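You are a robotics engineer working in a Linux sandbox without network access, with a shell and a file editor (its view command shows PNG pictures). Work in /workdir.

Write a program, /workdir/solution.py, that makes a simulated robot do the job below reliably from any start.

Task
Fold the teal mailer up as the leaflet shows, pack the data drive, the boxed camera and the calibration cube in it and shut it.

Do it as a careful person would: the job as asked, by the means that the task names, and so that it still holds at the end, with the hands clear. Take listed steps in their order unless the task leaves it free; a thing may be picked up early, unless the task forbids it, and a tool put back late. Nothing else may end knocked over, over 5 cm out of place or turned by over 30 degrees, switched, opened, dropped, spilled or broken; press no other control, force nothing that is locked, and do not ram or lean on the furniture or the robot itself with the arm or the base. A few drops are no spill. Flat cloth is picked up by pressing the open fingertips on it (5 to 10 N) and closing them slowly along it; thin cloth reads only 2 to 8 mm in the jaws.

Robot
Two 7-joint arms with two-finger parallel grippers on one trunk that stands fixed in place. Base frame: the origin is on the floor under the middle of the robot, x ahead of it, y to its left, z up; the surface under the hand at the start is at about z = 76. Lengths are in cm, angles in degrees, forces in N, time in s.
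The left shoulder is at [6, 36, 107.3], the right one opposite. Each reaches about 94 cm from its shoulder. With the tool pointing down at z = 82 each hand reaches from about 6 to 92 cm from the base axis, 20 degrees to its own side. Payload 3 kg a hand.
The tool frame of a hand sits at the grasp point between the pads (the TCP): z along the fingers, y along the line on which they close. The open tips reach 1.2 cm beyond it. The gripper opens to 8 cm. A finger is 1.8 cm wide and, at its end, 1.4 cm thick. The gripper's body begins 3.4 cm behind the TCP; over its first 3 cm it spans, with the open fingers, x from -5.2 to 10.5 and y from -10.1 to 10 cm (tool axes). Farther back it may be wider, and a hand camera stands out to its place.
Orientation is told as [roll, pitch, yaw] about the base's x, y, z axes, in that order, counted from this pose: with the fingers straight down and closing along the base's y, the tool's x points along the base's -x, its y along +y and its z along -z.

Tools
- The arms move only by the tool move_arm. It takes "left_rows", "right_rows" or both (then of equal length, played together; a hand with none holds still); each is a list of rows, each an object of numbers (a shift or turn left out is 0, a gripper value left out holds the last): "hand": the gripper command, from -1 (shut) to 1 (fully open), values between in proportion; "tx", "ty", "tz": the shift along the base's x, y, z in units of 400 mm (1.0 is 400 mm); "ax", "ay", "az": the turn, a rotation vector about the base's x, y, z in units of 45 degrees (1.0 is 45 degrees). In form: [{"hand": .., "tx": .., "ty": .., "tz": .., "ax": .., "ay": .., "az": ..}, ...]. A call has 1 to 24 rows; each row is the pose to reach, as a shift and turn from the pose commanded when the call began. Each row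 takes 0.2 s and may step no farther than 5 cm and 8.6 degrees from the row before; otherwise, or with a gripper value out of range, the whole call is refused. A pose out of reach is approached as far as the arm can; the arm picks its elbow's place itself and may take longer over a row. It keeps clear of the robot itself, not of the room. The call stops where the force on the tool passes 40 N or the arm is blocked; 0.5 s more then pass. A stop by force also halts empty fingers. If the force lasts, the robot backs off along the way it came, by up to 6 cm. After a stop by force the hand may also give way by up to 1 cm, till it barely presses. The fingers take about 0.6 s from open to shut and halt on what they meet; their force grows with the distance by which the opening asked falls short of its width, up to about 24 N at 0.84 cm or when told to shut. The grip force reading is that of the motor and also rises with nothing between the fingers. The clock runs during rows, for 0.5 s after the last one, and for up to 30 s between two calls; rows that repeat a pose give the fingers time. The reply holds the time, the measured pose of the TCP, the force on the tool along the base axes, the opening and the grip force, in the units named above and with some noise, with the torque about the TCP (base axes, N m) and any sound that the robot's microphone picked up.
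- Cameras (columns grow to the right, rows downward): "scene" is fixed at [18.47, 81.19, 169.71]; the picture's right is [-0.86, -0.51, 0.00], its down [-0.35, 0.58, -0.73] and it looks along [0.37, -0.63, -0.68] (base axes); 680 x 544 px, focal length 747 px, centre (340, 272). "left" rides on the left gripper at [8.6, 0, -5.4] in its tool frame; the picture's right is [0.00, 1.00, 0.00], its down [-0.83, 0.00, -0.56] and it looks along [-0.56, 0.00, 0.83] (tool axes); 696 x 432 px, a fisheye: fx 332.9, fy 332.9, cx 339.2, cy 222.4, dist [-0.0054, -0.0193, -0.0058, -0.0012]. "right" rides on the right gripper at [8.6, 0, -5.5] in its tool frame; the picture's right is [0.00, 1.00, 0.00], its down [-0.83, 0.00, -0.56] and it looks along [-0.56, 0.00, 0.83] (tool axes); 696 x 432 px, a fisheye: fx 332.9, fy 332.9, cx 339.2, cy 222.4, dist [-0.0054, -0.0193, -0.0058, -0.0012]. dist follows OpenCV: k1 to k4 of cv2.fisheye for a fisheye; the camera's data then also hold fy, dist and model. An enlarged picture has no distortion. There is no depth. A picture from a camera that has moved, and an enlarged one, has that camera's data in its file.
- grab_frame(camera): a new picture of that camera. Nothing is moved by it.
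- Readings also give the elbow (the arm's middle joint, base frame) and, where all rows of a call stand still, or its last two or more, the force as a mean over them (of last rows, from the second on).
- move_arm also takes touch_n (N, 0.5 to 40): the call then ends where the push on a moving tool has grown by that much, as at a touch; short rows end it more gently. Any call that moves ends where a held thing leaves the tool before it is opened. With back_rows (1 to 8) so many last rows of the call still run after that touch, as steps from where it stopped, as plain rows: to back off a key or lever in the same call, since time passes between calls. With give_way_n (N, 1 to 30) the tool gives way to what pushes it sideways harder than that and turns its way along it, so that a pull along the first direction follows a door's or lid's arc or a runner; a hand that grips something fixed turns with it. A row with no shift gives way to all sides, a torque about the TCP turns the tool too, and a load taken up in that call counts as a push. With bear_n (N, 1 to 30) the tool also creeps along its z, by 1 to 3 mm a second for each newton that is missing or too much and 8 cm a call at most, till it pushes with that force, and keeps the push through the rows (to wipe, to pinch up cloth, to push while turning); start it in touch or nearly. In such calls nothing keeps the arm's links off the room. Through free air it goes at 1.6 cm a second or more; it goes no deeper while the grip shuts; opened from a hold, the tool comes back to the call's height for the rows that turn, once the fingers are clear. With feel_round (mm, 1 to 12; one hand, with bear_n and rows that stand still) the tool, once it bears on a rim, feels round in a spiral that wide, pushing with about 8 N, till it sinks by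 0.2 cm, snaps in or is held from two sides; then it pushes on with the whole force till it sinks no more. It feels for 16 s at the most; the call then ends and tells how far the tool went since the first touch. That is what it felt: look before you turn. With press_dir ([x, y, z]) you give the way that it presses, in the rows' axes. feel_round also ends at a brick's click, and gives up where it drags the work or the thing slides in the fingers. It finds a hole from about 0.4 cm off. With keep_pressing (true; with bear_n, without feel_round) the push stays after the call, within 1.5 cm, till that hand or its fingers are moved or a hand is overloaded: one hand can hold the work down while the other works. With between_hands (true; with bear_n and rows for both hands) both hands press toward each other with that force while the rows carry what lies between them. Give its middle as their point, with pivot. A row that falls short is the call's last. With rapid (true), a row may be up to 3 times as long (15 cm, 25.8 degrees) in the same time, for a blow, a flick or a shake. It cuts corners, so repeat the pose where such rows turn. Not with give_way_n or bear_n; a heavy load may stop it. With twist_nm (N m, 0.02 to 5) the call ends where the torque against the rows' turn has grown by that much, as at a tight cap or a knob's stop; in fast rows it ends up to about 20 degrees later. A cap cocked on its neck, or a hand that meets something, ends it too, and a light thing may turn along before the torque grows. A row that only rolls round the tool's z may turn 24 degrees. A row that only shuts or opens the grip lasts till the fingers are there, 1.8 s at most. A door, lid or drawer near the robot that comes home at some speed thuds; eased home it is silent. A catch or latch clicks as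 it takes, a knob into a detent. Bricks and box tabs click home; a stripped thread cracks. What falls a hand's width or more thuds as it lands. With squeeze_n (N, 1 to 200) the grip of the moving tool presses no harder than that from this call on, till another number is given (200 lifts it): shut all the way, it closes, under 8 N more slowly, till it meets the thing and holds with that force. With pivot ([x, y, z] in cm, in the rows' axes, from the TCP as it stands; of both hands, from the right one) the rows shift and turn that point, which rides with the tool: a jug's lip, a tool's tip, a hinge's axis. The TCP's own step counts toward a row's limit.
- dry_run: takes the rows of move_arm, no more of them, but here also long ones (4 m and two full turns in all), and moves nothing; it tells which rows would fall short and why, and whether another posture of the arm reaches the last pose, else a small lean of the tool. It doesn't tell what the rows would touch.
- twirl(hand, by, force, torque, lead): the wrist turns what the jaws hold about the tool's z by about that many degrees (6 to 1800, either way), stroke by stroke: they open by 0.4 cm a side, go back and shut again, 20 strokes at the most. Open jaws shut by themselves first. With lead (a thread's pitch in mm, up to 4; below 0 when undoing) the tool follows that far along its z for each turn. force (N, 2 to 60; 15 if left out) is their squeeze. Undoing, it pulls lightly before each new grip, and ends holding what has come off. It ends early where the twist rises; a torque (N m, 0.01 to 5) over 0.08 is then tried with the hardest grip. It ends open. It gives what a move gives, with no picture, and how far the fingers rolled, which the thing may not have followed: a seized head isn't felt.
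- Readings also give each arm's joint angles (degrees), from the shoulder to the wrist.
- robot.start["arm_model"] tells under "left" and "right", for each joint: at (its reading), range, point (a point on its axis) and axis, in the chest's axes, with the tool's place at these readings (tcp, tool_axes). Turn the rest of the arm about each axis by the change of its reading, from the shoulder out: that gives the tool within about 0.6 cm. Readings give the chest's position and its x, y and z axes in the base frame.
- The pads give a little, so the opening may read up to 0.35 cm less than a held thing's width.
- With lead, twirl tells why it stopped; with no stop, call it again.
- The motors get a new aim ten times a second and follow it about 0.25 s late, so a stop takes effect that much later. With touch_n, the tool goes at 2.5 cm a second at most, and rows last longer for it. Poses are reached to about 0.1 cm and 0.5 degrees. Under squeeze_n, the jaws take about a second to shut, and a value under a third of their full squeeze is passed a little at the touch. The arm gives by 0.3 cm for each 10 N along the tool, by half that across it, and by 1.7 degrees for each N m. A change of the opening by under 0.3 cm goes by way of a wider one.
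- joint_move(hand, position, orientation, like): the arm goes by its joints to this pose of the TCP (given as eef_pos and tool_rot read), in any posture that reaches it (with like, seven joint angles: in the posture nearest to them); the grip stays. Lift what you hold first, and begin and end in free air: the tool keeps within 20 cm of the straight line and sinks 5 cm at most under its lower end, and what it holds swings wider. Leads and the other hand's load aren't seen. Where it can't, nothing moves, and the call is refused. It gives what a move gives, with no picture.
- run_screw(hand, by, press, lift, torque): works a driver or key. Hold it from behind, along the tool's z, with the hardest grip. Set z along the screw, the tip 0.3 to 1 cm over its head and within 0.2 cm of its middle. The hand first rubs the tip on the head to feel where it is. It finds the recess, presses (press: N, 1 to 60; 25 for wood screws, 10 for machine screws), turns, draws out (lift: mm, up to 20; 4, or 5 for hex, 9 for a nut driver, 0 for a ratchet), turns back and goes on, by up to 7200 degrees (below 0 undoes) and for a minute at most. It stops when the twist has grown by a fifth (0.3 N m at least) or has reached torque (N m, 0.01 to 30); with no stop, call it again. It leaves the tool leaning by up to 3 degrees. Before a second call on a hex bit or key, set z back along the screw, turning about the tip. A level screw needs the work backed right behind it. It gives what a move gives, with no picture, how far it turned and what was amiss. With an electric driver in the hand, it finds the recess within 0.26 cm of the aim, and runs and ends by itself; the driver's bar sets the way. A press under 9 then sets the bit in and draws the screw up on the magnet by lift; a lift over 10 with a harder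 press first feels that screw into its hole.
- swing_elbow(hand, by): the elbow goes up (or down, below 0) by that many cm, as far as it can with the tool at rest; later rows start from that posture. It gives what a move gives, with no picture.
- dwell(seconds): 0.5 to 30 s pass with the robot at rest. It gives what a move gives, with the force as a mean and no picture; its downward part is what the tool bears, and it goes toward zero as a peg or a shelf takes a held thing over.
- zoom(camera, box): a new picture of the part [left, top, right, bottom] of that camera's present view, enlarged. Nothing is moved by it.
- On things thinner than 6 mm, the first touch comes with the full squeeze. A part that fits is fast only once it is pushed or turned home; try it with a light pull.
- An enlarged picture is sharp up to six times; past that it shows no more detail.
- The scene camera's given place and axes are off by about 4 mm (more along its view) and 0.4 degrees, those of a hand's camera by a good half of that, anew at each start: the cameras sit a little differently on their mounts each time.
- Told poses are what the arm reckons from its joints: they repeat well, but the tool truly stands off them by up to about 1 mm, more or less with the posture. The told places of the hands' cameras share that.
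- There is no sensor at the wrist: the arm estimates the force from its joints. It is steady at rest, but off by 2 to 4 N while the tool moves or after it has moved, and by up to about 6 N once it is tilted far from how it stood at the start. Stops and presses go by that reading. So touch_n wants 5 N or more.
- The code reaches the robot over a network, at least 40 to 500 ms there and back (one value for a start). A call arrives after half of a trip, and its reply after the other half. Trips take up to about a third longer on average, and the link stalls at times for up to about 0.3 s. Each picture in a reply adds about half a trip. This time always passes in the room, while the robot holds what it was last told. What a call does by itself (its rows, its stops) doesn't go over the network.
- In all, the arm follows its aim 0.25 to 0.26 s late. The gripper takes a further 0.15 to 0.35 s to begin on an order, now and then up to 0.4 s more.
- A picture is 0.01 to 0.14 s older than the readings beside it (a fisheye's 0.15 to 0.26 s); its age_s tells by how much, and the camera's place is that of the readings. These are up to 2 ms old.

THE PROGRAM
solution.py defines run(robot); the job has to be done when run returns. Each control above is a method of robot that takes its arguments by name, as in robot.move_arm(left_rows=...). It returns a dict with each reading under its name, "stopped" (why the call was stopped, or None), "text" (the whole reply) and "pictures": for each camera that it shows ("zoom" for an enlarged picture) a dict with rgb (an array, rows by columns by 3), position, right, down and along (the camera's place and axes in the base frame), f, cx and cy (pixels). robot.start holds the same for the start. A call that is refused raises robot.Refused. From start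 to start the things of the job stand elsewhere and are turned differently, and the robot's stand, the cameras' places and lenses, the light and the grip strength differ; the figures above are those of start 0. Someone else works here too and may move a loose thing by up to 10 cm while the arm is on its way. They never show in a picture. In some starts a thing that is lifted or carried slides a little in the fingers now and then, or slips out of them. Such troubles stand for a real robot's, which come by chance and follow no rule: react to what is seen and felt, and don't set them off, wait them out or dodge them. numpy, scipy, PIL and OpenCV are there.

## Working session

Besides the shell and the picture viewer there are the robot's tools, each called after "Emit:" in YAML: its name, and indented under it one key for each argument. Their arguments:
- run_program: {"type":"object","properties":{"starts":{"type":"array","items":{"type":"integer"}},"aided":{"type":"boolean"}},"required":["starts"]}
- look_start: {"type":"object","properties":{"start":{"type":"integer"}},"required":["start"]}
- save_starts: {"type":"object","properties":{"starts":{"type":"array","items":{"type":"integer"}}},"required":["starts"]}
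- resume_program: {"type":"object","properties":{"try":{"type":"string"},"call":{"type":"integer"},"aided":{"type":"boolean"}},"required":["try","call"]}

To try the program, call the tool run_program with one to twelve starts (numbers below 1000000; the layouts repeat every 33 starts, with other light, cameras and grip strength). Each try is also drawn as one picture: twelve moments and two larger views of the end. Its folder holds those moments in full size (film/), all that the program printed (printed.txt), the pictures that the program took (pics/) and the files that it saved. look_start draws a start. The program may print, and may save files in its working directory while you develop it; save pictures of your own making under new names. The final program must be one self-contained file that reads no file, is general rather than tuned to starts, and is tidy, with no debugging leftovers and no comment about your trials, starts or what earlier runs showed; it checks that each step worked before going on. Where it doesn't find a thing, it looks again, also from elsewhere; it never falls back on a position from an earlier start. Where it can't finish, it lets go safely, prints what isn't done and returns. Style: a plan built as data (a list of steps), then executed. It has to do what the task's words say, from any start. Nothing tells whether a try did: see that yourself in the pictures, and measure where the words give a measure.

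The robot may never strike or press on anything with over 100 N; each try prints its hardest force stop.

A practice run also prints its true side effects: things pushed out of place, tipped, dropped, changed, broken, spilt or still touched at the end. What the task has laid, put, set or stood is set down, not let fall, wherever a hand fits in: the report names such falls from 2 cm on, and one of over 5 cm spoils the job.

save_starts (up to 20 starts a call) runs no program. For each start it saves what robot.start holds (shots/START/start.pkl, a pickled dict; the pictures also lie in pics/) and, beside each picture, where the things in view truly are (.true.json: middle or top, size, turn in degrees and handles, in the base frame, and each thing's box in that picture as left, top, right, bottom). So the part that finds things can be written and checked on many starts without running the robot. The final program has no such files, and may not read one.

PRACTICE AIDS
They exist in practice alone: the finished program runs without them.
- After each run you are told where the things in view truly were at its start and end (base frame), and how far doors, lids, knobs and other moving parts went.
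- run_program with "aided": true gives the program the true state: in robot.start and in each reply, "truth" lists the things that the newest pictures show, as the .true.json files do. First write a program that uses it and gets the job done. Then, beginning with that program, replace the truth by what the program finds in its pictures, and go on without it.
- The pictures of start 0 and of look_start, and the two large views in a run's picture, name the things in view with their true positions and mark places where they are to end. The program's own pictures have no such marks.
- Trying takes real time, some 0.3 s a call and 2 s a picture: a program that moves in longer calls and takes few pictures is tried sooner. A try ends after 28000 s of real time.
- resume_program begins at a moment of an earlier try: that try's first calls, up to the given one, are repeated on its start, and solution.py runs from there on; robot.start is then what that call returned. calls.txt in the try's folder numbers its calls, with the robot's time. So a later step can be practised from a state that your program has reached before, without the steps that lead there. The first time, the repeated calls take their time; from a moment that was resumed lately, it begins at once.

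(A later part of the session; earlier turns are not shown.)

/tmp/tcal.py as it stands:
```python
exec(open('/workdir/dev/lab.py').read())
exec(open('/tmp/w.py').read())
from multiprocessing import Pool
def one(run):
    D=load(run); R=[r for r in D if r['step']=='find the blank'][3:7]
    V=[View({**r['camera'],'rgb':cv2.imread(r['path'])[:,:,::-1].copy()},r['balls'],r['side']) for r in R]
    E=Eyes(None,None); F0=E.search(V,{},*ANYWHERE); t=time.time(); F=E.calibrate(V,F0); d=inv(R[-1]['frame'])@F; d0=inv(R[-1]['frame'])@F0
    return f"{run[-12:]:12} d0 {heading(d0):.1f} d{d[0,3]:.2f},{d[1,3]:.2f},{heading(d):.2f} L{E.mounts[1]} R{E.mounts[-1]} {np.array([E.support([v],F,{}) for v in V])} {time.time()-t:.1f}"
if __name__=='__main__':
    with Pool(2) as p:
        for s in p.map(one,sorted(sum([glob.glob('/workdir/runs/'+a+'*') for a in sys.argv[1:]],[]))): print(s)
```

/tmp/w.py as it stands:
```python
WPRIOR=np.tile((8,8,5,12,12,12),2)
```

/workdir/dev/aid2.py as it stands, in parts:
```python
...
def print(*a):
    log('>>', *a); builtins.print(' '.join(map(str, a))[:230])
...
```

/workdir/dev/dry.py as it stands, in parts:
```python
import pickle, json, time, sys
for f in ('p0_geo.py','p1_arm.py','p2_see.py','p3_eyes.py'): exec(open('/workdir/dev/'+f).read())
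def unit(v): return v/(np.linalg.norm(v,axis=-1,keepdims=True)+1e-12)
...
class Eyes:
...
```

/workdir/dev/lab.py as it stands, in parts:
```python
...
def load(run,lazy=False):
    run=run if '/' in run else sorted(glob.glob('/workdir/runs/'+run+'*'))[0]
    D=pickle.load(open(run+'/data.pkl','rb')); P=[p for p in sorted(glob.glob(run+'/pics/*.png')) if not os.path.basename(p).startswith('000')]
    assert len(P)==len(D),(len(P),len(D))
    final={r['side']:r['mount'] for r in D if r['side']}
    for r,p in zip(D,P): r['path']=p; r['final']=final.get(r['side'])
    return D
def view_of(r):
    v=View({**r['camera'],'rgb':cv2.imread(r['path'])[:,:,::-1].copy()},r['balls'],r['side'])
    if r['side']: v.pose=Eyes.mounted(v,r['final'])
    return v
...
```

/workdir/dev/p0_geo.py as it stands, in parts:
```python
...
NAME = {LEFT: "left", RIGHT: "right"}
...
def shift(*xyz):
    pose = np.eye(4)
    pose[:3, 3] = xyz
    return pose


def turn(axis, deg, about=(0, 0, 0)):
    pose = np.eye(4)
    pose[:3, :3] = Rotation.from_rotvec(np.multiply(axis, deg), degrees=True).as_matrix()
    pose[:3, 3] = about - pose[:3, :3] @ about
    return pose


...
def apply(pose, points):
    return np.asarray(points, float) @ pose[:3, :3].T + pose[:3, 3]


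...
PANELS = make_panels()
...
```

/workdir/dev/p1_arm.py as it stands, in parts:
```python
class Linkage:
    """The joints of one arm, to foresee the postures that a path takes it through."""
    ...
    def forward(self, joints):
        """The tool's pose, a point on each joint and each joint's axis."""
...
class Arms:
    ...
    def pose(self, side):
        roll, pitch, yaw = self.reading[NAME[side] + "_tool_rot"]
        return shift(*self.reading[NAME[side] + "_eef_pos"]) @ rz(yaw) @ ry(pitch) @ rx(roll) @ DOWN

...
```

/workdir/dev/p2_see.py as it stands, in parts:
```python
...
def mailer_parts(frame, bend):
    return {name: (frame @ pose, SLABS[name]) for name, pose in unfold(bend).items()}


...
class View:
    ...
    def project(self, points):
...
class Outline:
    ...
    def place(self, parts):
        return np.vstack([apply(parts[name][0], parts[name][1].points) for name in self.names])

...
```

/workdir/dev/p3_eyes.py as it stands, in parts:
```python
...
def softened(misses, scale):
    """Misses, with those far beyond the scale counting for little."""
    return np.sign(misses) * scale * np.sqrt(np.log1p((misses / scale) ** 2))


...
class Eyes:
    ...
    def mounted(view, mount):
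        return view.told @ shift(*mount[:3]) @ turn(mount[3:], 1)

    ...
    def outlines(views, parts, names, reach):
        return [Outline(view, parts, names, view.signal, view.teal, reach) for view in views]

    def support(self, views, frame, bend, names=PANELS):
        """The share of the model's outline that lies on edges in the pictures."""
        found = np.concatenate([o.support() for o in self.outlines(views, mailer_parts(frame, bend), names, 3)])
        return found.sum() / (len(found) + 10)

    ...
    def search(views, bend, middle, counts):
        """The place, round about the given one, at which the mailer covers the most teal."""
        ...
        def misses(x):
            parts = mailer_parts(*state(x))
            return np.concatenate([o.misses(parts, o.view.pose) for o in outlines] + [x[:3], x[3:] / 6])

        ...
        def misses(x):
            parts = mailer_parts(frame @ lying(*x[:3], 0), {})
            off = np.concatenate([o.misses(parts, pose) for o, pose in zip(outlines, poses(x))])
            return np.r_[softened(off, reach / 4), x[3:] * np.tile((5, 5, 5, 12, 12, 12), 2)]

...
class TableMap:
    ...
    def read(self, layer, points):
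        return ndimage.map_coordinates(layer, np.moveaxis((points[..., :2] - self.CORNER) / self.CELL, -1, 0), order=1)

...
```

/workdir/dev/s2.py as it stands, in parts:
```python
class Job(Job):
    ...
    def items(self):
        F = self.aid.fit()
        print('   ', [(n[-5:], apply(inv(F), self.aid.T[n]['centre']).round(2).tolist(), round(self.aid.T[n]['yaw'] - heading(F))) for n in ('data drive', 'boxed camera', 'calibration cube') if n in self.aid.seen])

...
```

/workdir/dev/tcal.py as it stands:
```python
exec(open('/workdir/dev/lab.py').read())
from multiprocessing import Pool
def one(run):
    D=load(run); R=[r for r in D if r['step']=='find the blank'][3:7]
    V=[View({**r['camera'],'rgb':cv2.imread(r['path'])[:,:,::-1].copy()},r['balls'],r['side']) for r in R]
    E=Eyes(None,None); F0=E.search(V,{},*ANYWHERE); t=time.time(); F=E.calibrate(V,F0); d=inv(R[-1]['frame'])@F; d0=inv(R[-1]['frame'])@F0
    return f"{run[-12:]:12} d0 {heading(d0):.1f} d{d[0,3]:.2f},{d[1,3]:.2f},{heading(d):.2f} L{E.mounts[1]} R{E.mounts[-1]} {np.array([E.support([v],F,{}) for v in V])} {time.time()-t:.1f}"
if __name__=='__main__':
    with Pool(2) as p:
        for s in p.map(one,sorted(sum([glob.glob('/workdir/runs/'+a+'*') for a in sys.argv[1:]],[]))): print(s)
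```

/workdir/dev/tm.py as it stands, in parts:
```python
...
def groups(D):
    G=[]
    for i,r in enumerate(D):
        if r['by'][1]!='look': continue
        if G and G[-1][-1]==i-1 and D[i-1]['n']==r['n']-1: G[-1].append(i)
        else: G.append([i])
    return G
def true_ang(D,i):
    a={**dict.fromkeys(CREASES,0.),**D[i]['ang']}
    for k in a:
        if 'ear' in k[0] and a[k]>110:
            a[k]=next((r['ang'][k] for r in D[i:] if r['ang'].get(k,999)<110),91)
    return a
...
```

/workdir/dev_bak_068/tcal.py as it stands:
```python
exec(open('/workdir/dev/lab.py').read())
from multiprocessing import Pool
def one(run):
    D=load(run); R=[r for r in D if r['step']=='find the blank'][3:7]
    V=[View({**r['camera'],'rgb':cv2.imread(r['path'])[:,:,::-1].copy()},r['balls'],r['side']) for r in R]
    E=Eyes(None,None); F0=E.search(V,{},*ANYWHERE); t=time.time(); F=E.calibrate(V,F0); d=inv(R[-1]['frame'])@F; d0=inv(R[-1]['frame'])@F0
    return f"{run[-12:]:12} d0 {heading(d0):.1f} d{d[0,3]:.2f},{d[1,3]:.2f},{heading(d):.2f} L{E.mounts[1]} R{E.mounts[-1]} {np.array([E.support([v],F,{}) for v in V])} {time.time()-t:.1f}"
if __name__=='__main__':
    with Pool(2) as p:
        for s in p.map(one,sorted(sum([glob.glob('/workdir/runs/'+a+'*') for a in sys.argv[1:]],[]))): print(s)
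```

```bash
cd /workdir/dev; cat > /tmp/a.py <<'E'
exec(open('/workdir/dev/lab.py').read())
def fitv(v,frame):
    parts=mailer_parts(frame,{}); x=np.zeros(6)
    for reach in (10,5,3,2.5):
        v.pose=Eyes.mounted(v,x); o=Eyes.outlines([v],parts,PANELS,reach)[0]
        x=optimize.least_squares(lambda x:np.r_[softened(o.misses(parts,Eyes.mounted(v,x)),reach/4),x*(2,2,2,6,6,6)],x).x
    v.pose=Eyes.mounted(v,x)
    # pixel shift at blank centre
    c=apply(frame,(4,0,0)); a=np.array(v.project(c)); v.pose=v.told; b=np.array(v.project(c)); v.pose=Eyes.mounted(v,x)
    return x,a-b,Eyes(None,None).support([v],frame,{})
for run,n in (('074_start60',14),('074_start88',7),('067_start34',7),('074_start59',7),('074_start27',7)):
    D=load(run); print(run); F=D[6]['frame']
    for r in sorted([r for r in D[:n] if r['side']],key=lambda r:r['side']):
        x,d,s=fitv(view_of(r),F); print(' ',r['side'],r['n'],x,d,round(s,2),r['camera']['age_s'])
E
OMP_NUM_THREADS=1 python /tmp/a.py; head -14 ../runs/074_start60/calls.txt | cut -c1-150
```

```text
074_start60
  -1 3 [ 0.05  0.42 -0.15 -0.19 -0.17 -0.25] [ 0.54 -3.88] 0.96 0.189
  -1 11 [-0.09  0.39 -0.2  -0.18 -0.07 -0.21] [ 1.29 -3.37] 0.97 0.199
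  -1 15 [-0.27  0.46 -0.15 -0.13 -0.03 -0.15] [ 2.42 -3.61] 0.94 0.175
  -1 18 [ 0.02  0.42 -0.18 -0.19 -0.15 -0.26] [ 0.61 -3.83] 0.94 0.182
  -1 26 [-0.08  0.45 -0.23 -0.16 -0.05 -0.19] [ 1.12 -3.58] 0.97 0.198
  -1 30 [-0.26  0.49 -0.14 -0.14 -0.03 -0.17] [ 2.36 -3.91] 0.94 0.191
  1 2 [-0.29  0.12  0.29  0.14  0.04 -0.03] [ 0.34 -0.48] 0.89 0.195
  1 7 [-0.22 -0.06  0.32  0.01 -0.03 -0.07] [ 1.93 -0.04] 0.97 0.184
  1 14 [-0.13  0.23  0.59 -0.16 -0.08 -0.16] [ 1.74 -3.62] 0.97 0.207
  1 17 [-0.3   0.14  0.28  0.15  0.05 -0.05] [ 0.35 -0.59] 0.89 0.201
  1 22 [-0.25 -0.07  0.33  0.03 -0.05 -0.08] [2.21 0.04] 0.97 0.194
  1 29 [-0.16  0.23  0.54 -0.16 -0.08 -0.14] [ 1.87 -3.59] 0.96 0.183
074_start88
  -1 3 [-0.16  0.08 -0.04 -0.14 -0.25 -0.19] [ 2.31 -0.41] 0.95 0.244
  -1 11 [-0.43  0.05 -0.04 -0.16 -0.22  0.18] [ 4.04 -1.2 ] 0.97 0.242
  -1 15 [-0.43  0.02 -0.1  -0.2  -0.02 -0.02] [ 3.25 -1.11] 0.95 0.226
  1 2 [ 0.3  -0.12 -0.27  0.02  0.03  0.1 ] [-2.34  1.82] 0.96 0.224
  1 7 [ 0.38 -0.21 -0.27 -0.02  0.03  0.11] [-3.07  1.79] 0.97 0.228
  1 14 [ 0.14 -0.4  -0.3   0.04 -0.18 -0.11] [0.17 3.57] 0.96 0.225
067_start34
  -1 3 [ 0.15 -0.05 -0.45  0.08  0.03 -0.17] [-2.44  1.8 ] 0.96 0.201
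  -1 11 [ 0.06 -0.09 -0.52  0.03 -0.02 -0.1 ] [-0.3   1.69] 0.97 0.186
  -1 15 [ 0.08 -0.08 -0.49  0.    0.13 -0.05] [-1.17  1.53] 0.94 0.197
  1 2 [-0.31  0.32 -0.52  0.03 -0.03 -0.02] [ 3.5  -1.53] 0.96 0.213
  1 7 [-0.24  0.24 -0.48 -0.03 -0.05 -0.02] [ 1.92 -0.95] 0.98 0.221
  1 14 [-0.13  0.05 -0.64  0.06  0.09 -0.04] [0.4  1.27] 0.95 0.205
074_start59
  -1 3 [ 0.17  0.32 -0.69 -0.01  0.08  0.14] [-2.57 -2.57] 0.87 0.235
  -1 11 [ 0.21  0.29 -0.75 -0.04  0.01  0.18] [-1.84 -0.89] 0.91 0.219
  -1 15 [ 0.07  0.21 -0.76 -0.04  0.2   0.17] [-1.83 -0.17] 0.89 0.22
  1 2 [ 0.31  0.11 -0.38  0.21  0.15  0.  ] [-1.21  0.35] 0.78 0.173
  1 7 [ 0.39 -0.03 -0.41  0.12  0.1  -0.03] [-3.34  1.61] 0.94 0.18
  1 14 [ 0.34 -0.07 -0.37 -0.11 -0.03 -0.29] [-1.84  0.58] 0.92 0.159
074_start27
  -1 3 [-0.16 -0.22 -0.47  0.01 -0.02 -0.16] [0.58 2.23] 0.95 0.234
  -1 11 [-0.19 -0.23 -0.51 -0.03 -0.02 -0.1 ] [1.57 2.31] 0.97 0.252
  -1 15 [-0.29 -0.24 -0.5   0.03  0.15 -0.06] [1.37 2.69] 0.97 0.259
  1 2 [ 0.15  0.33 -0.2   0.07  0.07  0.02] [-0.45 -1.66] 0.89 0.203
  1 7 [ 0.24  0.21 -0.14 -0.01  0.04 -0.02] [-1.91 -1.28] 0.96 0.192
  1 14 [ 0.14  0.17 -0.17 -0.04  0.   -0.14] [-0.85 -1.08] 0.94 0.215
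1 2.8 s move_arm
2 3.2 s grab_frame
3 3.9 s grab_frame
4 4.6 s grab_frame
5 9.0 s move_arm
6 12.0 s move_arm
7 12.5 s grab_frame
8 16.7 s move_arm
9 18.8 s move_arm
10 22.4 s move_arm
11 22.8 s grab_frame
12 26.6 s move_arm
13 29.2 s move_arm
14 29.7 s grab_frame
```

```bash
cd /workdir/dev; cat > /tmp/a.py <<'E'
exec(open('/workdir/dev/lab.py').read())
from multiprocessing import Pool
def pts(v,frame):
    parts=mailer_parts(frame,{}); x=np.zeros(6)
    for reach in (10,5,3,2.5):
        v.pose=Eyes.mounted(v,x); o=Eyes.outlines([v],parts,PANELS,reach)[0]
        x=optimize.least_squares(lambda x:np.r_[softened(o.misses(parts,Eyes.mounted(v,x)),reach/4),x*(2,2,2,6,6,6)],x).x
    v.pose=Eyes.mounted(v,x); o=Eyes.outlines([v],parts,PANELS,2.5)[0]
    k=o.support(); P=o.place(parts)[o.keep][k]; far=np.linalg.norm(P-v.pose[:3,3],axis=1)
    Q=P+o.across[k]*(far*o.pixel*o.offset[k])[:,None]
    q=np.array(v.project(Q)).T; n=unit(np.array(v.project(Q+0.01*o.across[k])).T-q)
    return P,q,n
def one(run):
  D=load(run); F=D[6]['frame']; out=[run]
  for side in (1,-1):
    V=[view_of(r) for r in D[:7] if r['side']==side]; X=[pts(v,F) for v in V]; base=dict(V[0].picture)
    def res(x):
        o=[]
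        for v,(P,q,n) in zip(V,X):
            v.pose=shift(*x[10:12],0)@Eyes.mounted(v,x[:6]); v.picture={**base,'f':base['f']*(1+x[6]/100),'fy':base['f']*(1+x[6]/100),'cx':base['cx']+x[7],'cy':base['cy']+x[8]}
            o.append(((np.array(v.project(P)).T-q)*n).sum(1)+x[9])
        return o
    for name,W in (('mount',[1]*6+[1e4]*3+[1]+[1e4]*2),('+intr',[1]*6+[1,.3,.3]+[1]+[1e4]*2),('+base',[1]*6+[1e4]*3+[1]+[1]*2)):
        x=optimize.least_squares(lambda x:np.r_[np.concatenate(res(x)),x*W],np.zeros(12)).x
        out.append(f"  {side} {name} {x} rms {np.array([np.sqrt((r**2).mean()) for r in res(x)])}")
  return '\n'.join(out)
with Pool(2) as p:
    for r in p.map(one,['074_start60','074_start88','067_start34','074_start59']): print(r)
E
OMP_NUM_THREADS=1 python /tmp/a.py; for s in 60 88; do cat ../runs/074_start$s/pics/000_scene.json | tr -d '\n ' | cut -c1-400; echo; done
```

```text
074_start60
  1 mount [-0.18  0.08  0.48  0.05 -0.09  0.01 -0.    0.   -0.   -0.28 -0.   -0.  ] rms [0.59 0.9  1.35]
  1 +intr [-0.24 -0.05  0.55  0.39  0.12  0.08 -0.13  0.9  -2.67 -0.3  -0.   -0.  ] rms [0.58 0.91 1.34]
  1 +base [ 0.    0.27  0.54  0.19 -0.03 -0.16  0.   -0.    0.   -0.28 -0.25 -0.22] rms [0.58 0.57 0.53]
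  -1 mount [ 0.09  0.44 -0.01 -0.1  -0.31 -0.37 -0.    0.    0.   -0.39  0.    0.  ] rms [0.65 0.58 0.68]
  -1 +intr [ 0.28  0.52  0.05 -0.61  1.11 -0.27 -0.12  9.26  3.43 -0.41  0.    0.  ] rms [0.59 0.58 0.66]
  -1 +base [ 0.08  0.36 -0.03 -0.09 -0.3  -0.3   0.    0.    0.   -0.47  0.12  0.08] rms [0.51 0.51 0.49]
074_start88
  1 mount [ 0.14 -0.25 -0.    0.09  0.02 -0.1   0.   -0.    0.   -0.59 -0.    0.  ] rms [0.87 1.15 1.26]
  1 +intr [ 0.04  0.29 -1.16 -1.71 -0.19 -0.15  2.39 -1.96 13.78 -0.59 -0.    0.  ] rms [0.73 1.16 1.18]
  1 +base [ 0.06 -0.16 -0.01  0.08 -0.04  0.06  0.   -0.    0.   -0.48  0.01  0.32] rms [0.55 0.54 0.56]
  -1 mount [-0.13 -0.08  0.01 -0.29 -0.36 -0.13 -0.   -0.    0.   -0.3  -0.   -0.  ] rms [0.65 0.76 0.57]
  -1 +intr [-0.22  0.05 -0.16 -0.69 -0.5  -0.07  0.34 -1.27  3.05 -0.3  -0.   -0.  ] rms [0.65 0.72 0.58]
  -1 +base [-0.15 -0.04  0.01 -0.27 -0.35 -0.13 -0.   -0.    0.   -0.28 -0.02 -0.02] rms [0.67 0.73 0.57]
067_start34
  1 mount [-0.27  0.73 -0.27  0.64  0.08  0.03 -0.   -0.    0.   -0.45  0.   -0.  ] rms [0.84 0.71 1.31]
  1 +intr [-0.31  0.88  0.11 -0.12 -0.59 -0.07 -0.79 -4.16  5.26 -0.43  0.   -0.  ] rms [0.8  0.76 1.26]
  1 +base [-0.28  0.11 -0.4   0.12 -0.02 -0.04  0.   -0.    0.   -0.5   0.25 -0.05] rms [0.51 0.48 0.54]
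  -1 mount [ 0.28 -0.03 -0.37  0.12 -0.09 -0.22 -0.   -0.    0.   -0.38 -0.   -0.  ] rms [0.53 0.67 0.55]
  -1 +intr [ 0.23  0.04 -0.46 -0.15 -0.15 -0.19  0.18 -0.57  1.93 -0.38 -0.   -0.  ] rms [0.54 0.66 0.54]
  -1 +base [ 0.21  0.05 -0.35  0.14 -0.05 -0.2  -0.   -0.    0.   -0.32 -0.09 -0.02] rms [0.58 0.55 0.53]
074_start59
  1 mount [ 0.09 -0.05 -0.21  0.11  0.27 -0.08  0.   -0.    0.   -0.45 -0.    0.  ] rms [0.47 0.8  0.73]
  1 +intr [ 0.16 -0.   -0.37 -0.08  0.22 -0.12  0.29  0.06  1.33 -0.45 -0.    0.  ] rms [0.46 0.8  0.73]
  1 +base [ 0.27  0.12 -0.23  0.17  0.17 -0.09  0.   -0.    0.   -0.29 -0.14  0.04] rms [0.56 0.57 0.56]
  -1 mount [ 0.11  0.36 -0.55  0.1   0.15  0.21 -0.    0.    0.   -0.4   0.   -0.  ] rms [0.53 0.52 0.58]
  -1 +intr [ 0.19  0.5  -0.71 -0.7   0.84  0.27  0.3   4.49  5.4  -0.41  0.   -0.  ] rms [0.51 0.51 0.55]
  -1 +base [ 0.19  0.31 -0.55  0.08  0.13  0.19 -0.    0.    0.   -0.43  0.05 -0.06] rms [0.51 0.53 0.51]
{"position":[14.3,77.96,172.04],"right":[-0.8157,-0.5785,0.0],"down":[-0.4229,0.5962,-0.6824],"along":[0.3948,-0.5566,-0.731],"f":747.3,"cx":340.0,"cy":272.0,"age_s":0.056}

{"position":[8.12,101.87,167.19],"right":[-0.8738,-0.4863,0.0],"down":[-0.3265,0.5866,-0.7412],"along":[0.3604,-0.6476,-0.6713],"f":747.3,"cx":340.0,"cy":272.0,"age_s":0.027}
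```

```bash
cd /workdir/dev; sed -n '/^class Linkage/,/def good_starts/p' p1_arm.py | head -70; cat tm.py
```

```text
class Linkage:
    """The joints of one arm, to foresee the postures that a path takes it through."""

    SEEDS = [(*upper, wrist) for wrist in (-130, -20, 80) for upper in (
        (45, 25, -25, 120, 35, 40), (20, 20, 0, 120, 0, 45), (-5, 30, 30, 120, -20, 45),
        (-25, 45, 55, 120, -45, 45), (-40, 70, 75, 115, -70, 60))]

    def __init__(self, model, chest):
        self.chest = vec(*chest)
        self.axes = np.array([a / np.linalg.norm(a) for a in np.array(model["axis"])])
        self.points, self.at = np.array(model["point"]), np.array(model["at"])
        self.low, self.high = np.array(model["range"]).T
        self.tool = shift(*model["tcp"])
        self.tool[:3, :3] = np.transpose(model["tool_axes"])
        self.shoulder = self.chest + self.points[0]
        self.span = sum(np.linalg.norm(self.points[b] - self.points[a]) for a, b in ((0, 3), (3, 4)))
        self.wrist = apply(inv(self.tool), self.points[4])

    def spare(self, pose):
        """How much farther the arm could stretch with the tool in this pose."""
        x, y, z = (self.shoulder - pose[:3, 3]) @ pose[:3, :3]
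        return self.span - math.hypot(math.hypot(x, y) - math.hypot(*self.wrist[:2]), z - self.wrist[2])

    def within_reach(self, pose):
        """This pose, drawn level towards the shoulder if it is too far out."""
        while self.spare(pose) < 3:
            pose = shift(*unit(self.shoulder - pose[:3, 3])[:2], 0) @ pose
        return pose

    def forward(self, joints):
        """The tool's pose, a point on each joint and each joint's axis."""
        pose, points, axes = shift(*self.chest), [], []
        for axis, point, angle in zip(self.axes, self.points, np.radians(joints - self.at)):
            points.append(pose[:3, :3] @ point + pose[:3, 3])
            axes.append(pose[:3, :3] @ axis)
            pose[:3, :3] = pose[:3, :3] @ cv2.Rodrigues(axis * angle)[0]
            pose[:3, 3] = points[-1] - pose[:3, :3] @ point
        return pose @ self.tool, np.array(points), np.array(axes)

    def follow(self, joints, goal, rounds=2):
        """The joints after the least motion that takes the tool to a goal near by."""
        for _ in range(rounds):
            pose, points, axes = self.forward(joints)
            rates = np.vstack([np.cross(axes, pose[:3, 3] - points).T / 100, axes.T])
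            miss = np.r_[(goal - pose)[:3, 3] / 100, cv2.Rodrigues(goal[:3, :3] @ pose[:3, :3].T)[0].ravel()]
            change = np.degrees(rates.T @ np.linalg.solve(rates @ rates.T + 1e-4 * np.eye(6), miss))
            joints = np.clip(joints + change * min(1, 20 / (abs(change).max() + 1e-9)), self.low, self.high)
        return joints

    def balls(self, joints):
        """Centres and radii of balls that fill the arm from the elbow on."""
        pose, points, _ = self.forward(joints)
        chain = [points[3], points[4], apply(pose, (0, 0, -22)), apply(pose, (0, 0, -13))]
        centres = np.vstack([np.linspace(a, b, n, endpoint=False) for a, b, n in zip(chain, chain[1:], (8, 2, 2))]
                            + [apply(pose, [(0, 0, -13), (0, -8, -7), (0, 0, -7), (0, 8, -7), (9, 0, -6)])])
        return centres, np.r_[[7.0] * 8, 6.0, 6.0, 5.5, 5.0, 4.5, 2.5, 2.5, 2.5, 2.0]

    def strain(self, joints, goal, other):
        """How near a posture is to each of the arm's limits: 0 is easy, 1 is at the limit."""
        pose, points, _ = self.forward(joints)
        centres, radii = self.balls(joints)
        apart = np.linalg.norm(centres[:, None] - other[0], axis=2) - radii[:, None] - other[1]
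        return np.maximum(0, vec(
            np.linalg.norm((goal - pose)[:3, 3]) * 4,
            1 - min((joints - self.low).min(), (self.high - joints).min()) / 20,
            1 - joints[5] / 25,
            1 - apart[:13].min() / 12,
            1 - (np.hypot(*points[3][:2]) - 20) / 15,
            1 - (centres[:12, 2] - radii[:12] - TABLE).min() / 6))

exec(open('/workdir/dev/lab.py').read())
from multiprocessing import Pool
SH={k:(k[0].upper() if isinstance(k,str) else 'LR'[k[1]<0]+''.join(w[0] for w in k[0].split())) for k in CREASES}; SH['lid']='Lid'
def groups(D):
    G=[]
    for i,r in enumerate(D):
        if r['by'][1]!='look': continue
        if G and G[-1][-1]==i-1 and D[i-1]['n']==r['n']-1: G[-1].append(i)
        else: G.append([i])
    return G
def true_ang(D,i):
    a={**dict.fromkeys(CREASES,0.),**D[i]['ang']}
    for k in a:
        if 'ear' in k[0] and a[k]>110:
            a[k]=next((r['ang'][k] for r in D[i:] if r['ang'].get(k,999)<110),91)
    return a
def one(job):
    run,g,mode=job; D=load(run); r=D[g[-1]]; V=[view_of(D[i]) for i in g]; E=Eyes(None,None); F,B=r['belief']; T=true_ang(D,g[-1]); cre=r.get('creases',())
    prev=[x for x in groups(D) if x[-1]<g[0]]; P=true_ang(D,prev[-1][-1]) if prev else dict.fromkeys(CREASES,0.)
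    B={k:(P[k] if B[k]>110 else B[k]) for k in B}
    if r['by'][0]=='carry_out' and 'break the' in r['step'] and run[:3]=='061' and run[-1]!='1': return False,'rocked'
    B={k:(-12 if B[k]==-14 else -6 if B[k]==0 and k[0]=='front ear' and B['front']>70 else B[k]) for k in B}
    if B['lid']<-1 and B['back']>70: B['back']+=B['lid']*.7
    B={k:max(B[k],LEAST.get(k,-90)+.5) for k in B}
    rng=np.random.default_rng(g[0])
    if 'side wall' in r['step'] and r['by'][0]=='carry_out': s=1 if 'left' in r['step'] else -1; cre=[('outer',s)]
    if mode=='stale':
        for k in cre: B=bent_to(B,k,P[k])
    if mode=='moved': F=shift(*rng.uniform(-7,7,2),0)@F@rz(rng.uniform(-20,20))
    t=time.time(); F2,B2=E.measure(V,F,B,cre) or (F@shift(99,0,0),B); d=inv(r['frame'])@F2
    e=' '.join(f"{SH[k]}{T[k]:.0f}{B2[k]-T[k]:+.1f}" for k in CREASES if k in cre or k in('front','back','lid') or abs(B2[k]-T[k])>8)
    bad=max(abs(d[0,3]),abs(d[1,3]))>.33 or abs(heading(d))>.9 or any(abs(B2[k]-T[k])>(5 if k not in('back','lid') else 2.2) for k in set(cre)|{'front','back','lid'})
    return bad,f"{run[-7:]} {g} {r['step'][:22]:22} d{d[0,3]:.2f},{d[1,3]:.2f},{heading(d):.1f} {e} sup{E.support(V,F2,B2):.2f} {time.time()-t:.1f}s"+(' <<<' if bad else '')
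if __name__=='__main__':
    mode,show=sys.argv[1:3]; J=[(run,g,mode) for run in sys.argv[3:] for g in groups(load(run))]
    with Pool(2) as p: R=p.map(one,J,1)
    for bad,s in R:
        if bad or show=='all': print(s)
    print(sum(b for b,_ in R),'of',len(R))
```

```bash
cd /workdir/dev; cat > /tmp/jo.py <<'E'
exec(open('/workdir/dev/lab.py').read()); exec(open('/workdir/dev/tm.py').read().split('def one')[0].split('\n',1)[1])
from multiprocessing import Pool
S=pickle.load(open(sorted(glob.glob('/workdir/shots/*/start.pkl'))[0],'rb'))
LK={s:Linkage(S['arm_model'][n],S['chest position']) for s,n in NAME.items()}
def pts(v,parts):
    x=np.zeros(6); base=v.pose
    for reach in (10,5,3):
        v.pose=base@shift(*x[:3])@turn(x[3:],1); o=Eyes.outlines([v],parts,PANELS,reach)[0]
        if o.found.sum()<60: return
        x=optimize.least_squares(lambda x:np.r_[softened(o.misses(parts,base@shift(*x[:3])@turn(x[3:],1)),reach/4),x*(8,8,8,8,8,8)],x).x
    v.pose=base@shift(*x[:3])@turn(x[3:],1); o=Eyes.outlines([v],parts,PANELS,2.5)[0]
    k=o.support()
    if k.mean()<0.65: return
    P=o.place(parts)[o.keep][k]; far=np.linalg.norm(P-v.pose[:3,3],axis=1)
    Q=P+o.across[k]*(far*o.pixel*o.offset[k])[:,None]
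    q=np.array(v.project(Q)).T; n=unit(np.array(v.project(Q+0.01*o.across[k])).T-q)
    return P,q,n
def one(run):
  D=load(run); out=[run]; QS=pickle.load(open(sorted(glob.glob('/workdir/runs/'+run+'*'))[0]+'/qs.pkl','rb'))
  for side in (1,-1):
    V=[];X=[];J=[];T=[];H=[]
    for i,r in enumerate(D):
        if r['side']!=side or r['by'][-1] not in('look','glance','survey') or 'pack' in r['step']: continue
        qs=[q for q in QS if q[0]<r['n']]
        if not qs: continue
        v=view_of(r); x=pts(v,mailer_parts(r['frame'],true_ang(D,i)))
        if x is None: continue
        V.append(v); X.append(x); J.append(LK[side].forward(qs[-1][1 if side==1 else 2])); T.append(r['tools'][side]); H.append(v.told[2,3]-76)
    def err(x,j,t):
        E=shift(*x[13:15],0)@turn((*x[15:17],0),1,t[:3,3])
        for a,p,d in zip(j[2][:6],j[1],x[7:13]): E=E@turn(a,d,p)
        return E
    def res(x):
        o=[]
        for v,(P,q,n),j,t in zip(V,X,J,T):
            v.pose=err(x,j,t)@Eyes.mounted(v,x[:6]); o.append(((np.array(v.project(P)).T-q)*n).sum(1)+x[6])
        return o
    out.append(f'{side} {len(V)} views, heights {np.sort(H).round()[::3]}')
    for name,W in (('mount',[1]*7+[1e4]*10),('joint',[1]*7+[20]*6+[1e4]*4),('shift',[1]*7+[1e4]*6+[1,1,1e4,1e4]),('tilt ',[1]*7+[1e4]*8+[1,1]),('both ',[1]*7+[1e4]*6+[1]*4)):
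        x=optimize.least_squares(lambda x:np.r_[np.concatenate(res(x)),x*W],np.zeros(17)).x; R=np.array([np.sqrt((r**2).mean()) for r in res(x)])
        te=np.array([(err(x,j,t)@t-t)[:3,3] for j,t in zip(J,T)])
        out.append(f"  {name} {x[:6]} {x[7:13] if name=='joint' else x[13:]} rms {R.mean():.2f} {R.max():.2f} tool {te.mean(0)} {te.std(0)}")
  return '\n'.join(out)
with Pool(2) as p:
    for r in p.map(one,sys.argv[1:]): print(r)
E
OMP_NUM_THREADS=1 timeout 570 python /tmp/jo.py 074_start88 067_start34
```

```text
074_start88
1 17 views, heights [17. 42. 42. 42. 42. 42.]
  mount [-0.04 -0.02 -0.    0.   -0.   -0.01] [-0.02  0.01 -0.    0.  ] rms 166.96 2794.86 tool [-0.02  0.02 -0.02] [0.   0.   0.01]
  joint [-0.03 -0.02 -0.    0.   -0.   -0.  ] [-0.01 -0.01 -0.03  0.01  0.01  0.01] rms 166.92 2794.91 tool [-0.02  0.02 -0.02] [0.   0.   0.01]
  shift [-0.04 -0.02 -0.    0.   -0.   -0.01] [-0.03  0.02 -0.    0.  ] rms 167.01 2794.73 tool [-0.04  0.03 -0.02] [0.   0.   0.01]
  tilt  [-0.04 -0.02 -0.    0.   -0.   -0.01] [-0.02  0.01 -0.    0.  ] rms 166.96 2794.87 tool [-0.02  0.02 -0.02] [0.   0.   0.01]
  both  [-0.04 -0.02 -0.    0.   -0.   -0.01] [-0.03  0.02 -0.    0.  ] rms 167.01 2794.74 tool [-0.04  0.03 -0.02] [0.   0.   0.01]
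-1 15 views, heights [17. 19. 42. 42. 42.]
  mount [-0.23 -0.15 -0.19 -0.49 -0.2  -0.2 ] [-0.  0. -0.  0.] rms 0.76 1.03 tool [-0.  0. -0.] [0. 0. 0.]
  joint [-0.23 -1.03 -0.    0.14 -0.03  0.26] [-1.09  0.48 -1.23  0.    0.22  0.36] rms 48.25 428.50 tool [ 1.63 -1.77 -1.22] [0.26 0.19 0.25]
  shift [-0.24 -0.11 -0.17 -0.46 -0.27 -0.19] [-0.05 -0.02 -0.    0.  ] rms 0.76 0.97 tool [-0.05 -0.02 -0.  ] [0. 0. 0.]
  tilt  [-0.25 -0.2  -0.18 -0.65 -0.25 -0.25] [-0.    0.   -0.11  0.14] rms 0.77 0.98 tool [-0.  0.  0.] [0. 0. 0.]
  both  [-0.13  0.23  0.03  0.04 -0.38 -0.3 ] [ 0.03 -0.37  0.48  0.12] rms 0.78 1.13 tool [ 0.03 -0.37 -0.  ] [0. 0. 0.]
067_start34
1 20 views, heights [12. 30. 42. 42. 42. 42. 42.]
  mount [ 0.76  0.26 -0.01  0.08  0.01 -0.15] [-0.  0.  0.  0.] rms 7.06 16.21 tool [-0. -0. -0.] [0. 0. 0.]
  joint [-0.25  0.15 -0.49  0.12 -0.03  0.05] [-0.09  0.03 -0.02  0.    0.1  -0.22] rms 0.63 0.93 tool [0.06 0.03 0.03] [0.02 0.03 0.01]
  shift [ 0.62  0.23 -0.01  0.06  0.03 -0.1 ] [ 0.53 -0.17  0.    0.  ] rms 10.27 23.19 tool [ 0.53 -0.17 -0.  ] [0. 0. 0.]
  tilt  [ 0.78  0.26 -0.01  0.07  0.03 -0.14] [-0.    0.    0.1   0.12] rms 6.93 16.30 tool [-0. -0. -0.] [0. 0. 0.]
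  both  [ 0.63  0.23 -0.01  0.06  0.04 -0.1 ] [ 0.54 -0.17  0.09  0.08] rms 10.16 23.28 tool [ 0.54 -0.17 -0.  ] [0. 0. 0.]
-1 17 views, heights [17. 19. 42. 42. 42. 42.]
  mount [-0.06  0.84 -0.   -0.23  0.04  0.52] [0.08 0.17 0.07 0.08] rms 309.71 3665.44 tool [0.1  0.33 0.41] [0.1  0.08 0.04]
  joint [-0.04  0.43 -0.   -0.13  0.02  0.3 ] [-0.1  -0.28  0.38 -0.59  0.26 -0.25] rms 222.29 2169.29 tool [0.28 0.3  0.81] [0.19 0.15 0.1 ]
  shift [-0.03  0.34 -0.   -0.08  0.01  0.14] [0.11 0.23 0.05 0.05] rms 312.10 3939.72 tool [0.12 0.37 0.33] [0.08 0.06 0.03]
  tilt  [-0.06  0.76 -0.   -0.21  0.03  0.45] [0.08 0.15 0.26 0.29] rms 310.59 3680.26 tool [0.11 0.29 0.38] [0.09 0.07 0.04]
  both  [-0.03  0.35 -0.   -0.09  0.01  0.15] [0.12 0.24 0.09 0.09] rms 311.88 3939.24 tool [0.13 0.38 0.34] [0.08 0.06 0.03]
```

```bash
cd /workdir/dev; sed -i 's|    k=o.support()$|    k=o.support(); PP=o.place(parts)[o.keep]; cs=unit(PP-v.pose[:3,3])@v.pose[:3,2]|; s|^    P=o.place(parts)\[o.keep\]\[k\];|    k\&=cs>np.cos(0.95)\n    P=o.place(parts)[o.keep][k];|' /tmp/jo.py; OMP_NUM_THREADS=1 timeout 570 python /tmp/jo.py 074_start88 067_start34 074_start59 067_start78
```

```text
074_start88
1 17 views, heights [17. 42. 42. 42. 42. 42.]
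  mount [ 0.26 -0.1  -0.17  0.25 -0.09 -0.04] [ 0.  0.  0. -0.] rms 0.90 1.42 tool [ 0.  0. -0.] [0. 0. 0.]
  joint [ 0.21 -0.19 -0.16 -0.05 -0.1  -0.07] [-0.07  0.06  0.03  0.07 -0.23 -0.05] rms 0.69 0.95 tool [ 0.01  0.08 -0.03] [0.02 0.03 0.03]
  shift [ 0.3   0.12 -0.    0.33 -0.12 -0.03] [-0.02  0.26  0.   -0.  ] rms 0.86 1.34 tool [-0.02  0.26  0.  ] [0. 0. 0.]
  tilt  [ 0.27 -0.14 -0.15 -0.02 -0.09 -0.02] [-0.    0.    0.35  0.03] rms 0.86 1.35 tool [-0. -0.  0.] [0. 0. 0.]
  both  [ 0.4  -0.08 -0.1   0.07 -0.22 -0.12] [-0.12  0.08  0.24 -0.13] rms 0.85 1.35 tool [-0.12  0.08  0.  ] [0. 0. 0.]
-1 15 views, heights [17. 19. 42. 42. 42.]
  mount [-0.21 -0.09 -0.04 -0.34 -0.25 -0.15] [-0. -0. -0.  0.] rms 0.71 1.19 tool [-0. -0. -0.] [0. 0. 0.]
  joint [-0.22 -0.08 -0.02 -0.39 -0.29 -0.18] [-0.02 -0.05  0.02  0.03  0.04  0.07] rms 0.69 1.00 tool [-0.04 -0.02  0.02] [0.01 0.01 0.01]
  shift [-0.29 -0.06 -0.   -0.35 -0.21 -0.14] [-0.06 -0.05  0.   -0.  ] rms 0.71 1.16 tool [-0.06 -0.05  0.  ] [0. 0. 0.]
  tilt  [-0.22 -0.1  -0.04 -0.41 -0.27 -0.19] [-0.   -0.   -0.06  0.08] rms 0.71 1.16 tool [-0. -0.  0.] [0. 0. 0.]
  both  [-0.35  0.06  0.08 -0.18 -0.16 -0.1 ] [-0.13 -0.19  0.19 -0.09] rms 0.71 1.16 tool [-0.13 -0.19  0.  ] [0. 0. 0.]
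067_start34
1 20 views, heights [12. 30. 42. 42. 42. 42. 42.]
  mount [-0.19  0.09 -0.47 -0.12  0.09 -0.02] [ 0. -0. -0. -0.] rms 0.80 1.22 tool [ 0. -0.  0.] [0. 0. 0.]
  joint [-0.26  0.13 -0.44  0.11 -0.02  0.05] [-0.1   0.03 -0.01  0.    0.1  -0.22] rms 0.64 0.98 tool [0.06 0.03 0.04] [0.02 0.03 0.01]
  shift [-0.37  0.07 -0.55 -0.05  0.11 -0.  ] [ 0.16 -0.1  -0.    0.  ] rms 0.76 1.17 tool [ 0.16 -0.1  -0.  ] [0. 0. 0.]
  tilt  [-0.19  0.13 -0.49  0.05 -0.05 -0.15] [ 0.   -0.   -0.14 -0.22] rms 0.77 1.36 tool [0. 0. 0.] [0. 0. 0.]
  both  [-0.44  0.11 -0.53  0.01  0.18  0.06] [ 0.23 -0.06 -0.06  0.09] rms 0.76 1.14 tool [ 0.23 -0.06 -0.  ] [0. 0. 0.]
-1 17 views, heights [17. 19. 42. 42. 42. 42.]
  mount [ 0.21  0.01 -0.46  0.12 -0.03 -0.11] [-0. -0. -0.  0.] rms 0.63 0.93 tool [-0.  0. -0.] [0. 0. 0.]
  joint [ 0.22 -0.   -0.45  0.04 -0.07 -0.16] [-0.01  0.05  0.04 -0.04  0.01  0.1 ] rms 0.60 0.93 tool [-0.   -0.02 -0.01] [0.02 0.02 0.02]
  shift [ 0.13  0.02 -0.44  0.09  0.   -0.1 ] [-0.07 -0.02 -0.    0.  ] rms 0.62 0.93 tool [-0.07 -0.02  0.  ] [0. 0. 0.]
  tilt  [ 0.2  -0.   -0.46  0.05 -0.07 -0.16] [ 0.    0.   -0.04  0.11] rms 0.62 0.91 tool [-0.  0.  0.] [0. 0. 0.]
  both  [ 0.24 -0.04 -0.49 -0.01 -0.1  -0.2 ] [ 0.05  0.05 -0.11  0.17] rms 0.62 0.92 tool [0.05 0.05 0.  ] [0. 0. 0.]
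074_start59
1 20 views, heights [12. 30. 42. 42. 42. 42. 42.]
  mount [ 0.26  0.01 -0.3   0.14  0.22 -0.03] [-0.  0.  0.  0.] rms 0.75 1.30 tool [-0. -0. -0.] [0. 0. 0.]
  joint [ 0.29 -0.04 -0.29  0.03  0.22 -0.1 ] [-0.06 -0.02  0.08  0.08 -0.04  0.  ] rms 0.75 1.17 tool [-0.04 -0.01 -0.  ] [0.01 0.01 0.03]
  shift [ 0.3   0.04 -0.26  0.14  0.21 -0.03] [-0.04  0.05 -0.    0.  ] rms 0.75 1.21 tool [-0.04  0.05 -0.  ] [0. 0. 0.]
  tilt  [ 0.26 -0.   -0.29  0.09  0.25  0.01] [0.   0.   0.05 0.06] rms 0.75 1.23 tool [-0. -0. -0.] [0. 0. 0.]
  both  [ 0.23  0.08 -0.23  0.2   0.27  0.03] [ 0.02  0.09 -0.06  0.09] rms 0.75 1.22 tool [ 0.02  0.09 -0.  ] [0. 0. 0.]
-1 17 views, heights [17. 19. 42. 42. 42. 42.]
  mount [ 0.09  0.3  -0.64  0.07  0.2   0.13] [ 0. -0. -0. -0.] rms 0.70 1.10 tool [ 0. -0. -0.] [0. 0. 0.]
  joint [ 0.07  0.33 -0.62  0.06  0.22  0.16] [-0.02 -0.04 -0.    0.04 -0.01  0.03] rms 0.67 1.04 tool [-0.01 -0.02 -0.01] [0.   0.01 0.01]
  shift [ 0.11  0.36 -0.6   0.13  0.21  0.14] [ 0.02 -0.06 -0.   -0.  ] rms 0.68 1.11 tool [ 0.02 -0.06 -0.  ] [0. 0. 0.]
  tilt  [ 0.08  0.3  -0.64  0.04  0.24  0.17] [ 0.   -0.   -0.08 -0.04] rms 0.68 1.12 tool [-0. -0. -0.] [0. 0. 0.]
  both  [ 0.08  0.36 -0.6   0.12  0.24  0.17] [-0.01 -0.06 -0.   -0.04] rms 0.68 1.12 tool [-0.01 -0.06 -0.  ] [0. 0. 0.]
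067_start78
1 21 views, heights [12. 19. 42. 42. 42. 42. 42.]
  mount [ 0.33  0.29 -0.2  -0.2  -0.07 -0.16] [ 0. -0. -0. -0.] rms 0.67 1.35 tool [ 0. -0.  0.] [0. 0. 0.]
  joint [ 0.29  0.3  -0.17 -0.13 -0.09 -0.14] [-0.02  0.01  0.02 -0.04  0.03 -0.02] rms 0.66 1.20 tool [0.02 0.01 0.04] [0.01 0.01 0.01]
  shift [ 0.23  0.28 -0.23 -0.17 -0.05 -0.16] [ 0.08 -0.04 -0.    0.  ] rms 0.66 1.34 tool [ 0.08 -0.04 -0.  ] [0. 0. 0.]
  tilt  [ 0.33  0.3  -0.2  -0.14 -0.13 -0.22] [ 0.   -0.   -0.06 -0.1 ] rms 0.66 1.34 tool [ 0. -0.  0.] [0. 0. 0.]
  both  [ 0.12  0.3  -0.22 -0.15  0.05 -0.06] [ 0.18 -0.03 -0.02  0.14] rms 0.65 1.32 tool [ 0.18 -0.03 -0.  ] [0. 0. 0.]
-1 20 views, heights [12. 19. 42. 42. 42. 42. 42.]
  mount [ 0.09  0.16 -0.38 -0.14  0.13 -0.18] [ 0. -0. -0. -0.] rms 0.72 1.08 tool [ 0. -0. -0.] [0. 0. 0.]
  joint [ 0.14  0.26 -0.28 -0.1   0.24 -0.27] [-0.16 -0.07  0.    0.09  0.02 -0.01] rms 0.66 0.97 tool [ 0.07 -0.13  0.01] [0.02 0.01 0.01]
  shift [ 0.21  0.3  -0.23 -0.07  0.15 -0.22] [ 0.12 -0.18 -0.   -0.  ] rms 0.67 1.08 tool [ 0.12 -0.18 -0.  ] [0. 0. 0.]
  tilt  [ 0.08  0.15 -0.36 -0.26  0.24 -0.12] [ 0.   -0.   -0.2  -0.13] rms 0.68 1.05 tool [ 0. -0. -0.] [0. 0. 0.]
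  both  [ 0.11  0.3  -0.23 -0.04  0.23 -0.15] [ 0.03 -0.18  0.03 -0.12] rms 0.67 1.03 tool [ 0.03 -0.18 -0.  ] [0. 0. 0.]
```

```bash
cd /workdir/dev; sed -i "s/R=\[r for r in D if r\['step'\]=='find the blank'\]\[3:7\]/R=[r for r in D[:7] if r['step']=='find the blank' and r['side']][-4:]/" tcal.py
OMP_NUM_THREADS=1 timeout 570 python tcal.py "[(5,5,5,12,12,12)+(1e4,)*6,(5,5,5,12,12,12)+(20,)*6,(10,10,6,10,10,10)+(30,30,30,30,15,15),(25,25,12,25,25,25)+(70,70,70,70,35,35)]" 066 067 073 074
```

```text
(5, 5, 5, 12, 12, 12, 10000.0, 10000.0, 10000.0, 10000.0, 10000.0, 10000.0) 28 rms [0.079, 0.074, 0.132] max [0.2  0.21 0.3 ] sup 0.946 0.87 t 1.2 [('34', array([0.16, 0.15, 0.  ])), ('34', array([-0.17, -0.06, -0.07])), ('60', array([ 0.2 ,  0.21, -0.1 ])), ('88', array([ 0.1 , -0.21,  0.15]))]
(5, 5, 5, 12, 12, 12, 20, 20, 20, 20, 20, 20) 28 rms [0.054, 0.049, 0.118] max [0.15 0.12 0.2 ] sup 0.951 0.86 t 1.1 [('34', array([ 0.15,  0.12, -0.05])), ('34', array([-0.08,  0.03, -0.01])), ('60', array([ 0.06,  0.1 , -0.15])), ('88', array([ 0.14, -0.1 ,  0.13]))]
(10, 10, 6, 10, 10, 10, 30, 30, 30, 30, 15, 15) 28 rms [0.043, 0.044, 0.12] max [0.1  0.11 0.23] sup 0.951 0.86 t 1.1 [('34', array([ 0.09,  0.08, -0.01])), ('34', array([-0.03,  0.02, -0.06])), ('60', array([ 0.05,  0.11, -0.13])), ('88', array([ 0.1 , -0.07,  0.08]))]
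(25, 25, 12, 25, 25, 25, 70, 70, 70, 70, 35, 35) 28 rms [0.053, 0.058, 0.128] max [0.11 0.14 0.24] sup 0.951 0.87 t 1.1 [('34', array([ 0.09,  0.12, -0.02])), ('34', array([-0.03,  0.04, -0.07])), ('60', array([ 0.05,  0.14, -0.13])), ('88', array([ 0.08, -0.14,  0.07]))]
```

```bash
cd /workdir/dev; python - <<'E'
s=open('p3_eyes.py').read()
s=s.replace('''TRUST = (5, 5, 5, 12, 12, 12) + (20,) * 6      # in the told place and axes of a hand's camera, and in each joint
''','''TRUST = 10, 10, 6, 10, 10, 10, 30, 30, 30, 30, 15, 15      # in a hand camera's told place and axes, and in six joints
''')
open('p3_eyes.py','w').write(s)
E
OMP_NUM_THREADS=1 python tcal.py save 066 067 073 074 | cut -c1-150
cat > /tmp/tm2.py <<'E'
exec(open('/workdir/dev/tm.py').read().split("if __name__")[0])
import re
if __name__=='__main__':
    mode=sys.argv[1]
    with Pool(2) as p:
      for run in sys.argv[2:]:
        R=p.map(one,[(run,g,mode) for g in groups(load(run))],1)
        X=np.array([[float(x) for x in re.search(r' d(\S+,\S+,\S+)',s)[1].split(',')]+[float(re.search(r'sup(\S+)',s)[1])] for _,s in R])
        print(run,len(R),'rms',np.sqrt((X[:,:3]**2).mean(0)),'max',abs(X[:,:3]).max(0),'sup',X[:,3].mean().round(2),X[:,3].min(),flush=True)
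        for b,s in R:
            if b: print('  ',s)
E
OMP_NUM_THREADS=1 timeout 500 python /tmp/tm2.py belief 074_start88 067_start34 074_start59 074_start27 067_start78 067_start45
```

```text
(10, 10, 6, 10, 10, 10, 30, 30, 30, 30, 15, 15) 28 rms [0.043, 0.044, 0.12] max [0.1  0.11 0.23] sup 0.951 0.86 t 1.4 [('34', array([ 0.09,  0.08, -0.multiprocessing.pool.RemoteTraceback: 
"""
Traceback (most recent call last):
  File "<string>", line 30, in one
  File "<string>", line 250, in measure
  File "<string>", line 241, in settle
  File "<string>", line 219, in fit
  File "<string>", line 213, in misses
TypeError: unsupported operand type(s) for *: 'NoneType' and 'float'
"""

The above exception was the direct cause of the following exception:

Traceback (most recent call last):
  File "/tmp/tm2.py", line 7, in <module>
    R=p.map(one,[(run,g,mode) for g in groups(load(run))],1)
TypeError: unsupported operand type(s) for *: 'NoneType' and 'float'
```

```bash
cd /workdir/dev; sed -i "s/if r\['by'\]\[1\]!='look': continue/if r['by'][1]!='look' or not r['side']: continue/" tm.py; OMP_NUM_THREADS=1 timeout 560 python /tmp/tm2.py belief 074_start88 067_start34 074_start59 074_start27 067_start78 067_start45 2>&1 | tail -40
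```

```text
074_start88 15 rms [0.07 0.07 0.3 ] max [0.14 0.11 0.5 ] sup 0.8 0.75
067_start34 22 rms [0.04 0.11 0.21] max [0.08 0.22 0.4 ] sup 0.79 0.66
   start34 [11] stand the back wall up d0.01,0.02,-0.3 F83+0.7 B88-1.6 Lid2+2.5 Lbe0-12.1 sup0.66 6.2s <<<
   start34 [12, 13] fold the right back ea d0.02,0.06,-0.1 F83+0.2 B88-1.8 Lid2+2.6 sup0.73 1.9s <<<
   start34 [71, 72] shut the lid with the  d-0.03,0.08,0.2 F88+2.1 B91+0.6 Lid91-3.1 T88-2.4 sup0.92 2.4s <<<
074_start59 20 rms [0.12 0.05 0.18] max [0.24 0.11 0.4 ] sup 0.79 0.71
   start59 [63, 64] shut the lid with the  d-0.08,-0.02,-0.0 F88+1.0 B91+0.4 Lid90-2.3 T89-4.2 Lw91-9.9 sup0.91 2.5s <<<
074_start27 20 rms [0.05 0.06 0.15] max [0.12 0.11 0.3 ] sup 0.82 0.75
   start27 [11] stand the back wall up d0.01,-0.03,-0.1 F84+0.1 B88-1.9 Lid2+3.1 Lbe0-12.0 sup0.78 1.0s <<<
   start27 [12, 13] fold the right back ea d0.03,-0.01,-0.2 F84-0.0 B88-1.6 Lid2+2.5 sup0.84 1.9s <<<
067_start78 21 rms [0.08 0.12 0.19] max [0.15 0.22 0.4 ] sup 0.8 0.68
   start78 [15, 16] fold the right back ea d-0.07,0.12,-0.0 F81+1.4 B88-1.6 Lid1+2.6 sup0.71 1.7s <<<
067_start45 21 rms [0.06 0.1  0.24] max [0.19 0.27 0.6 ] sup 0.86 0.8
```

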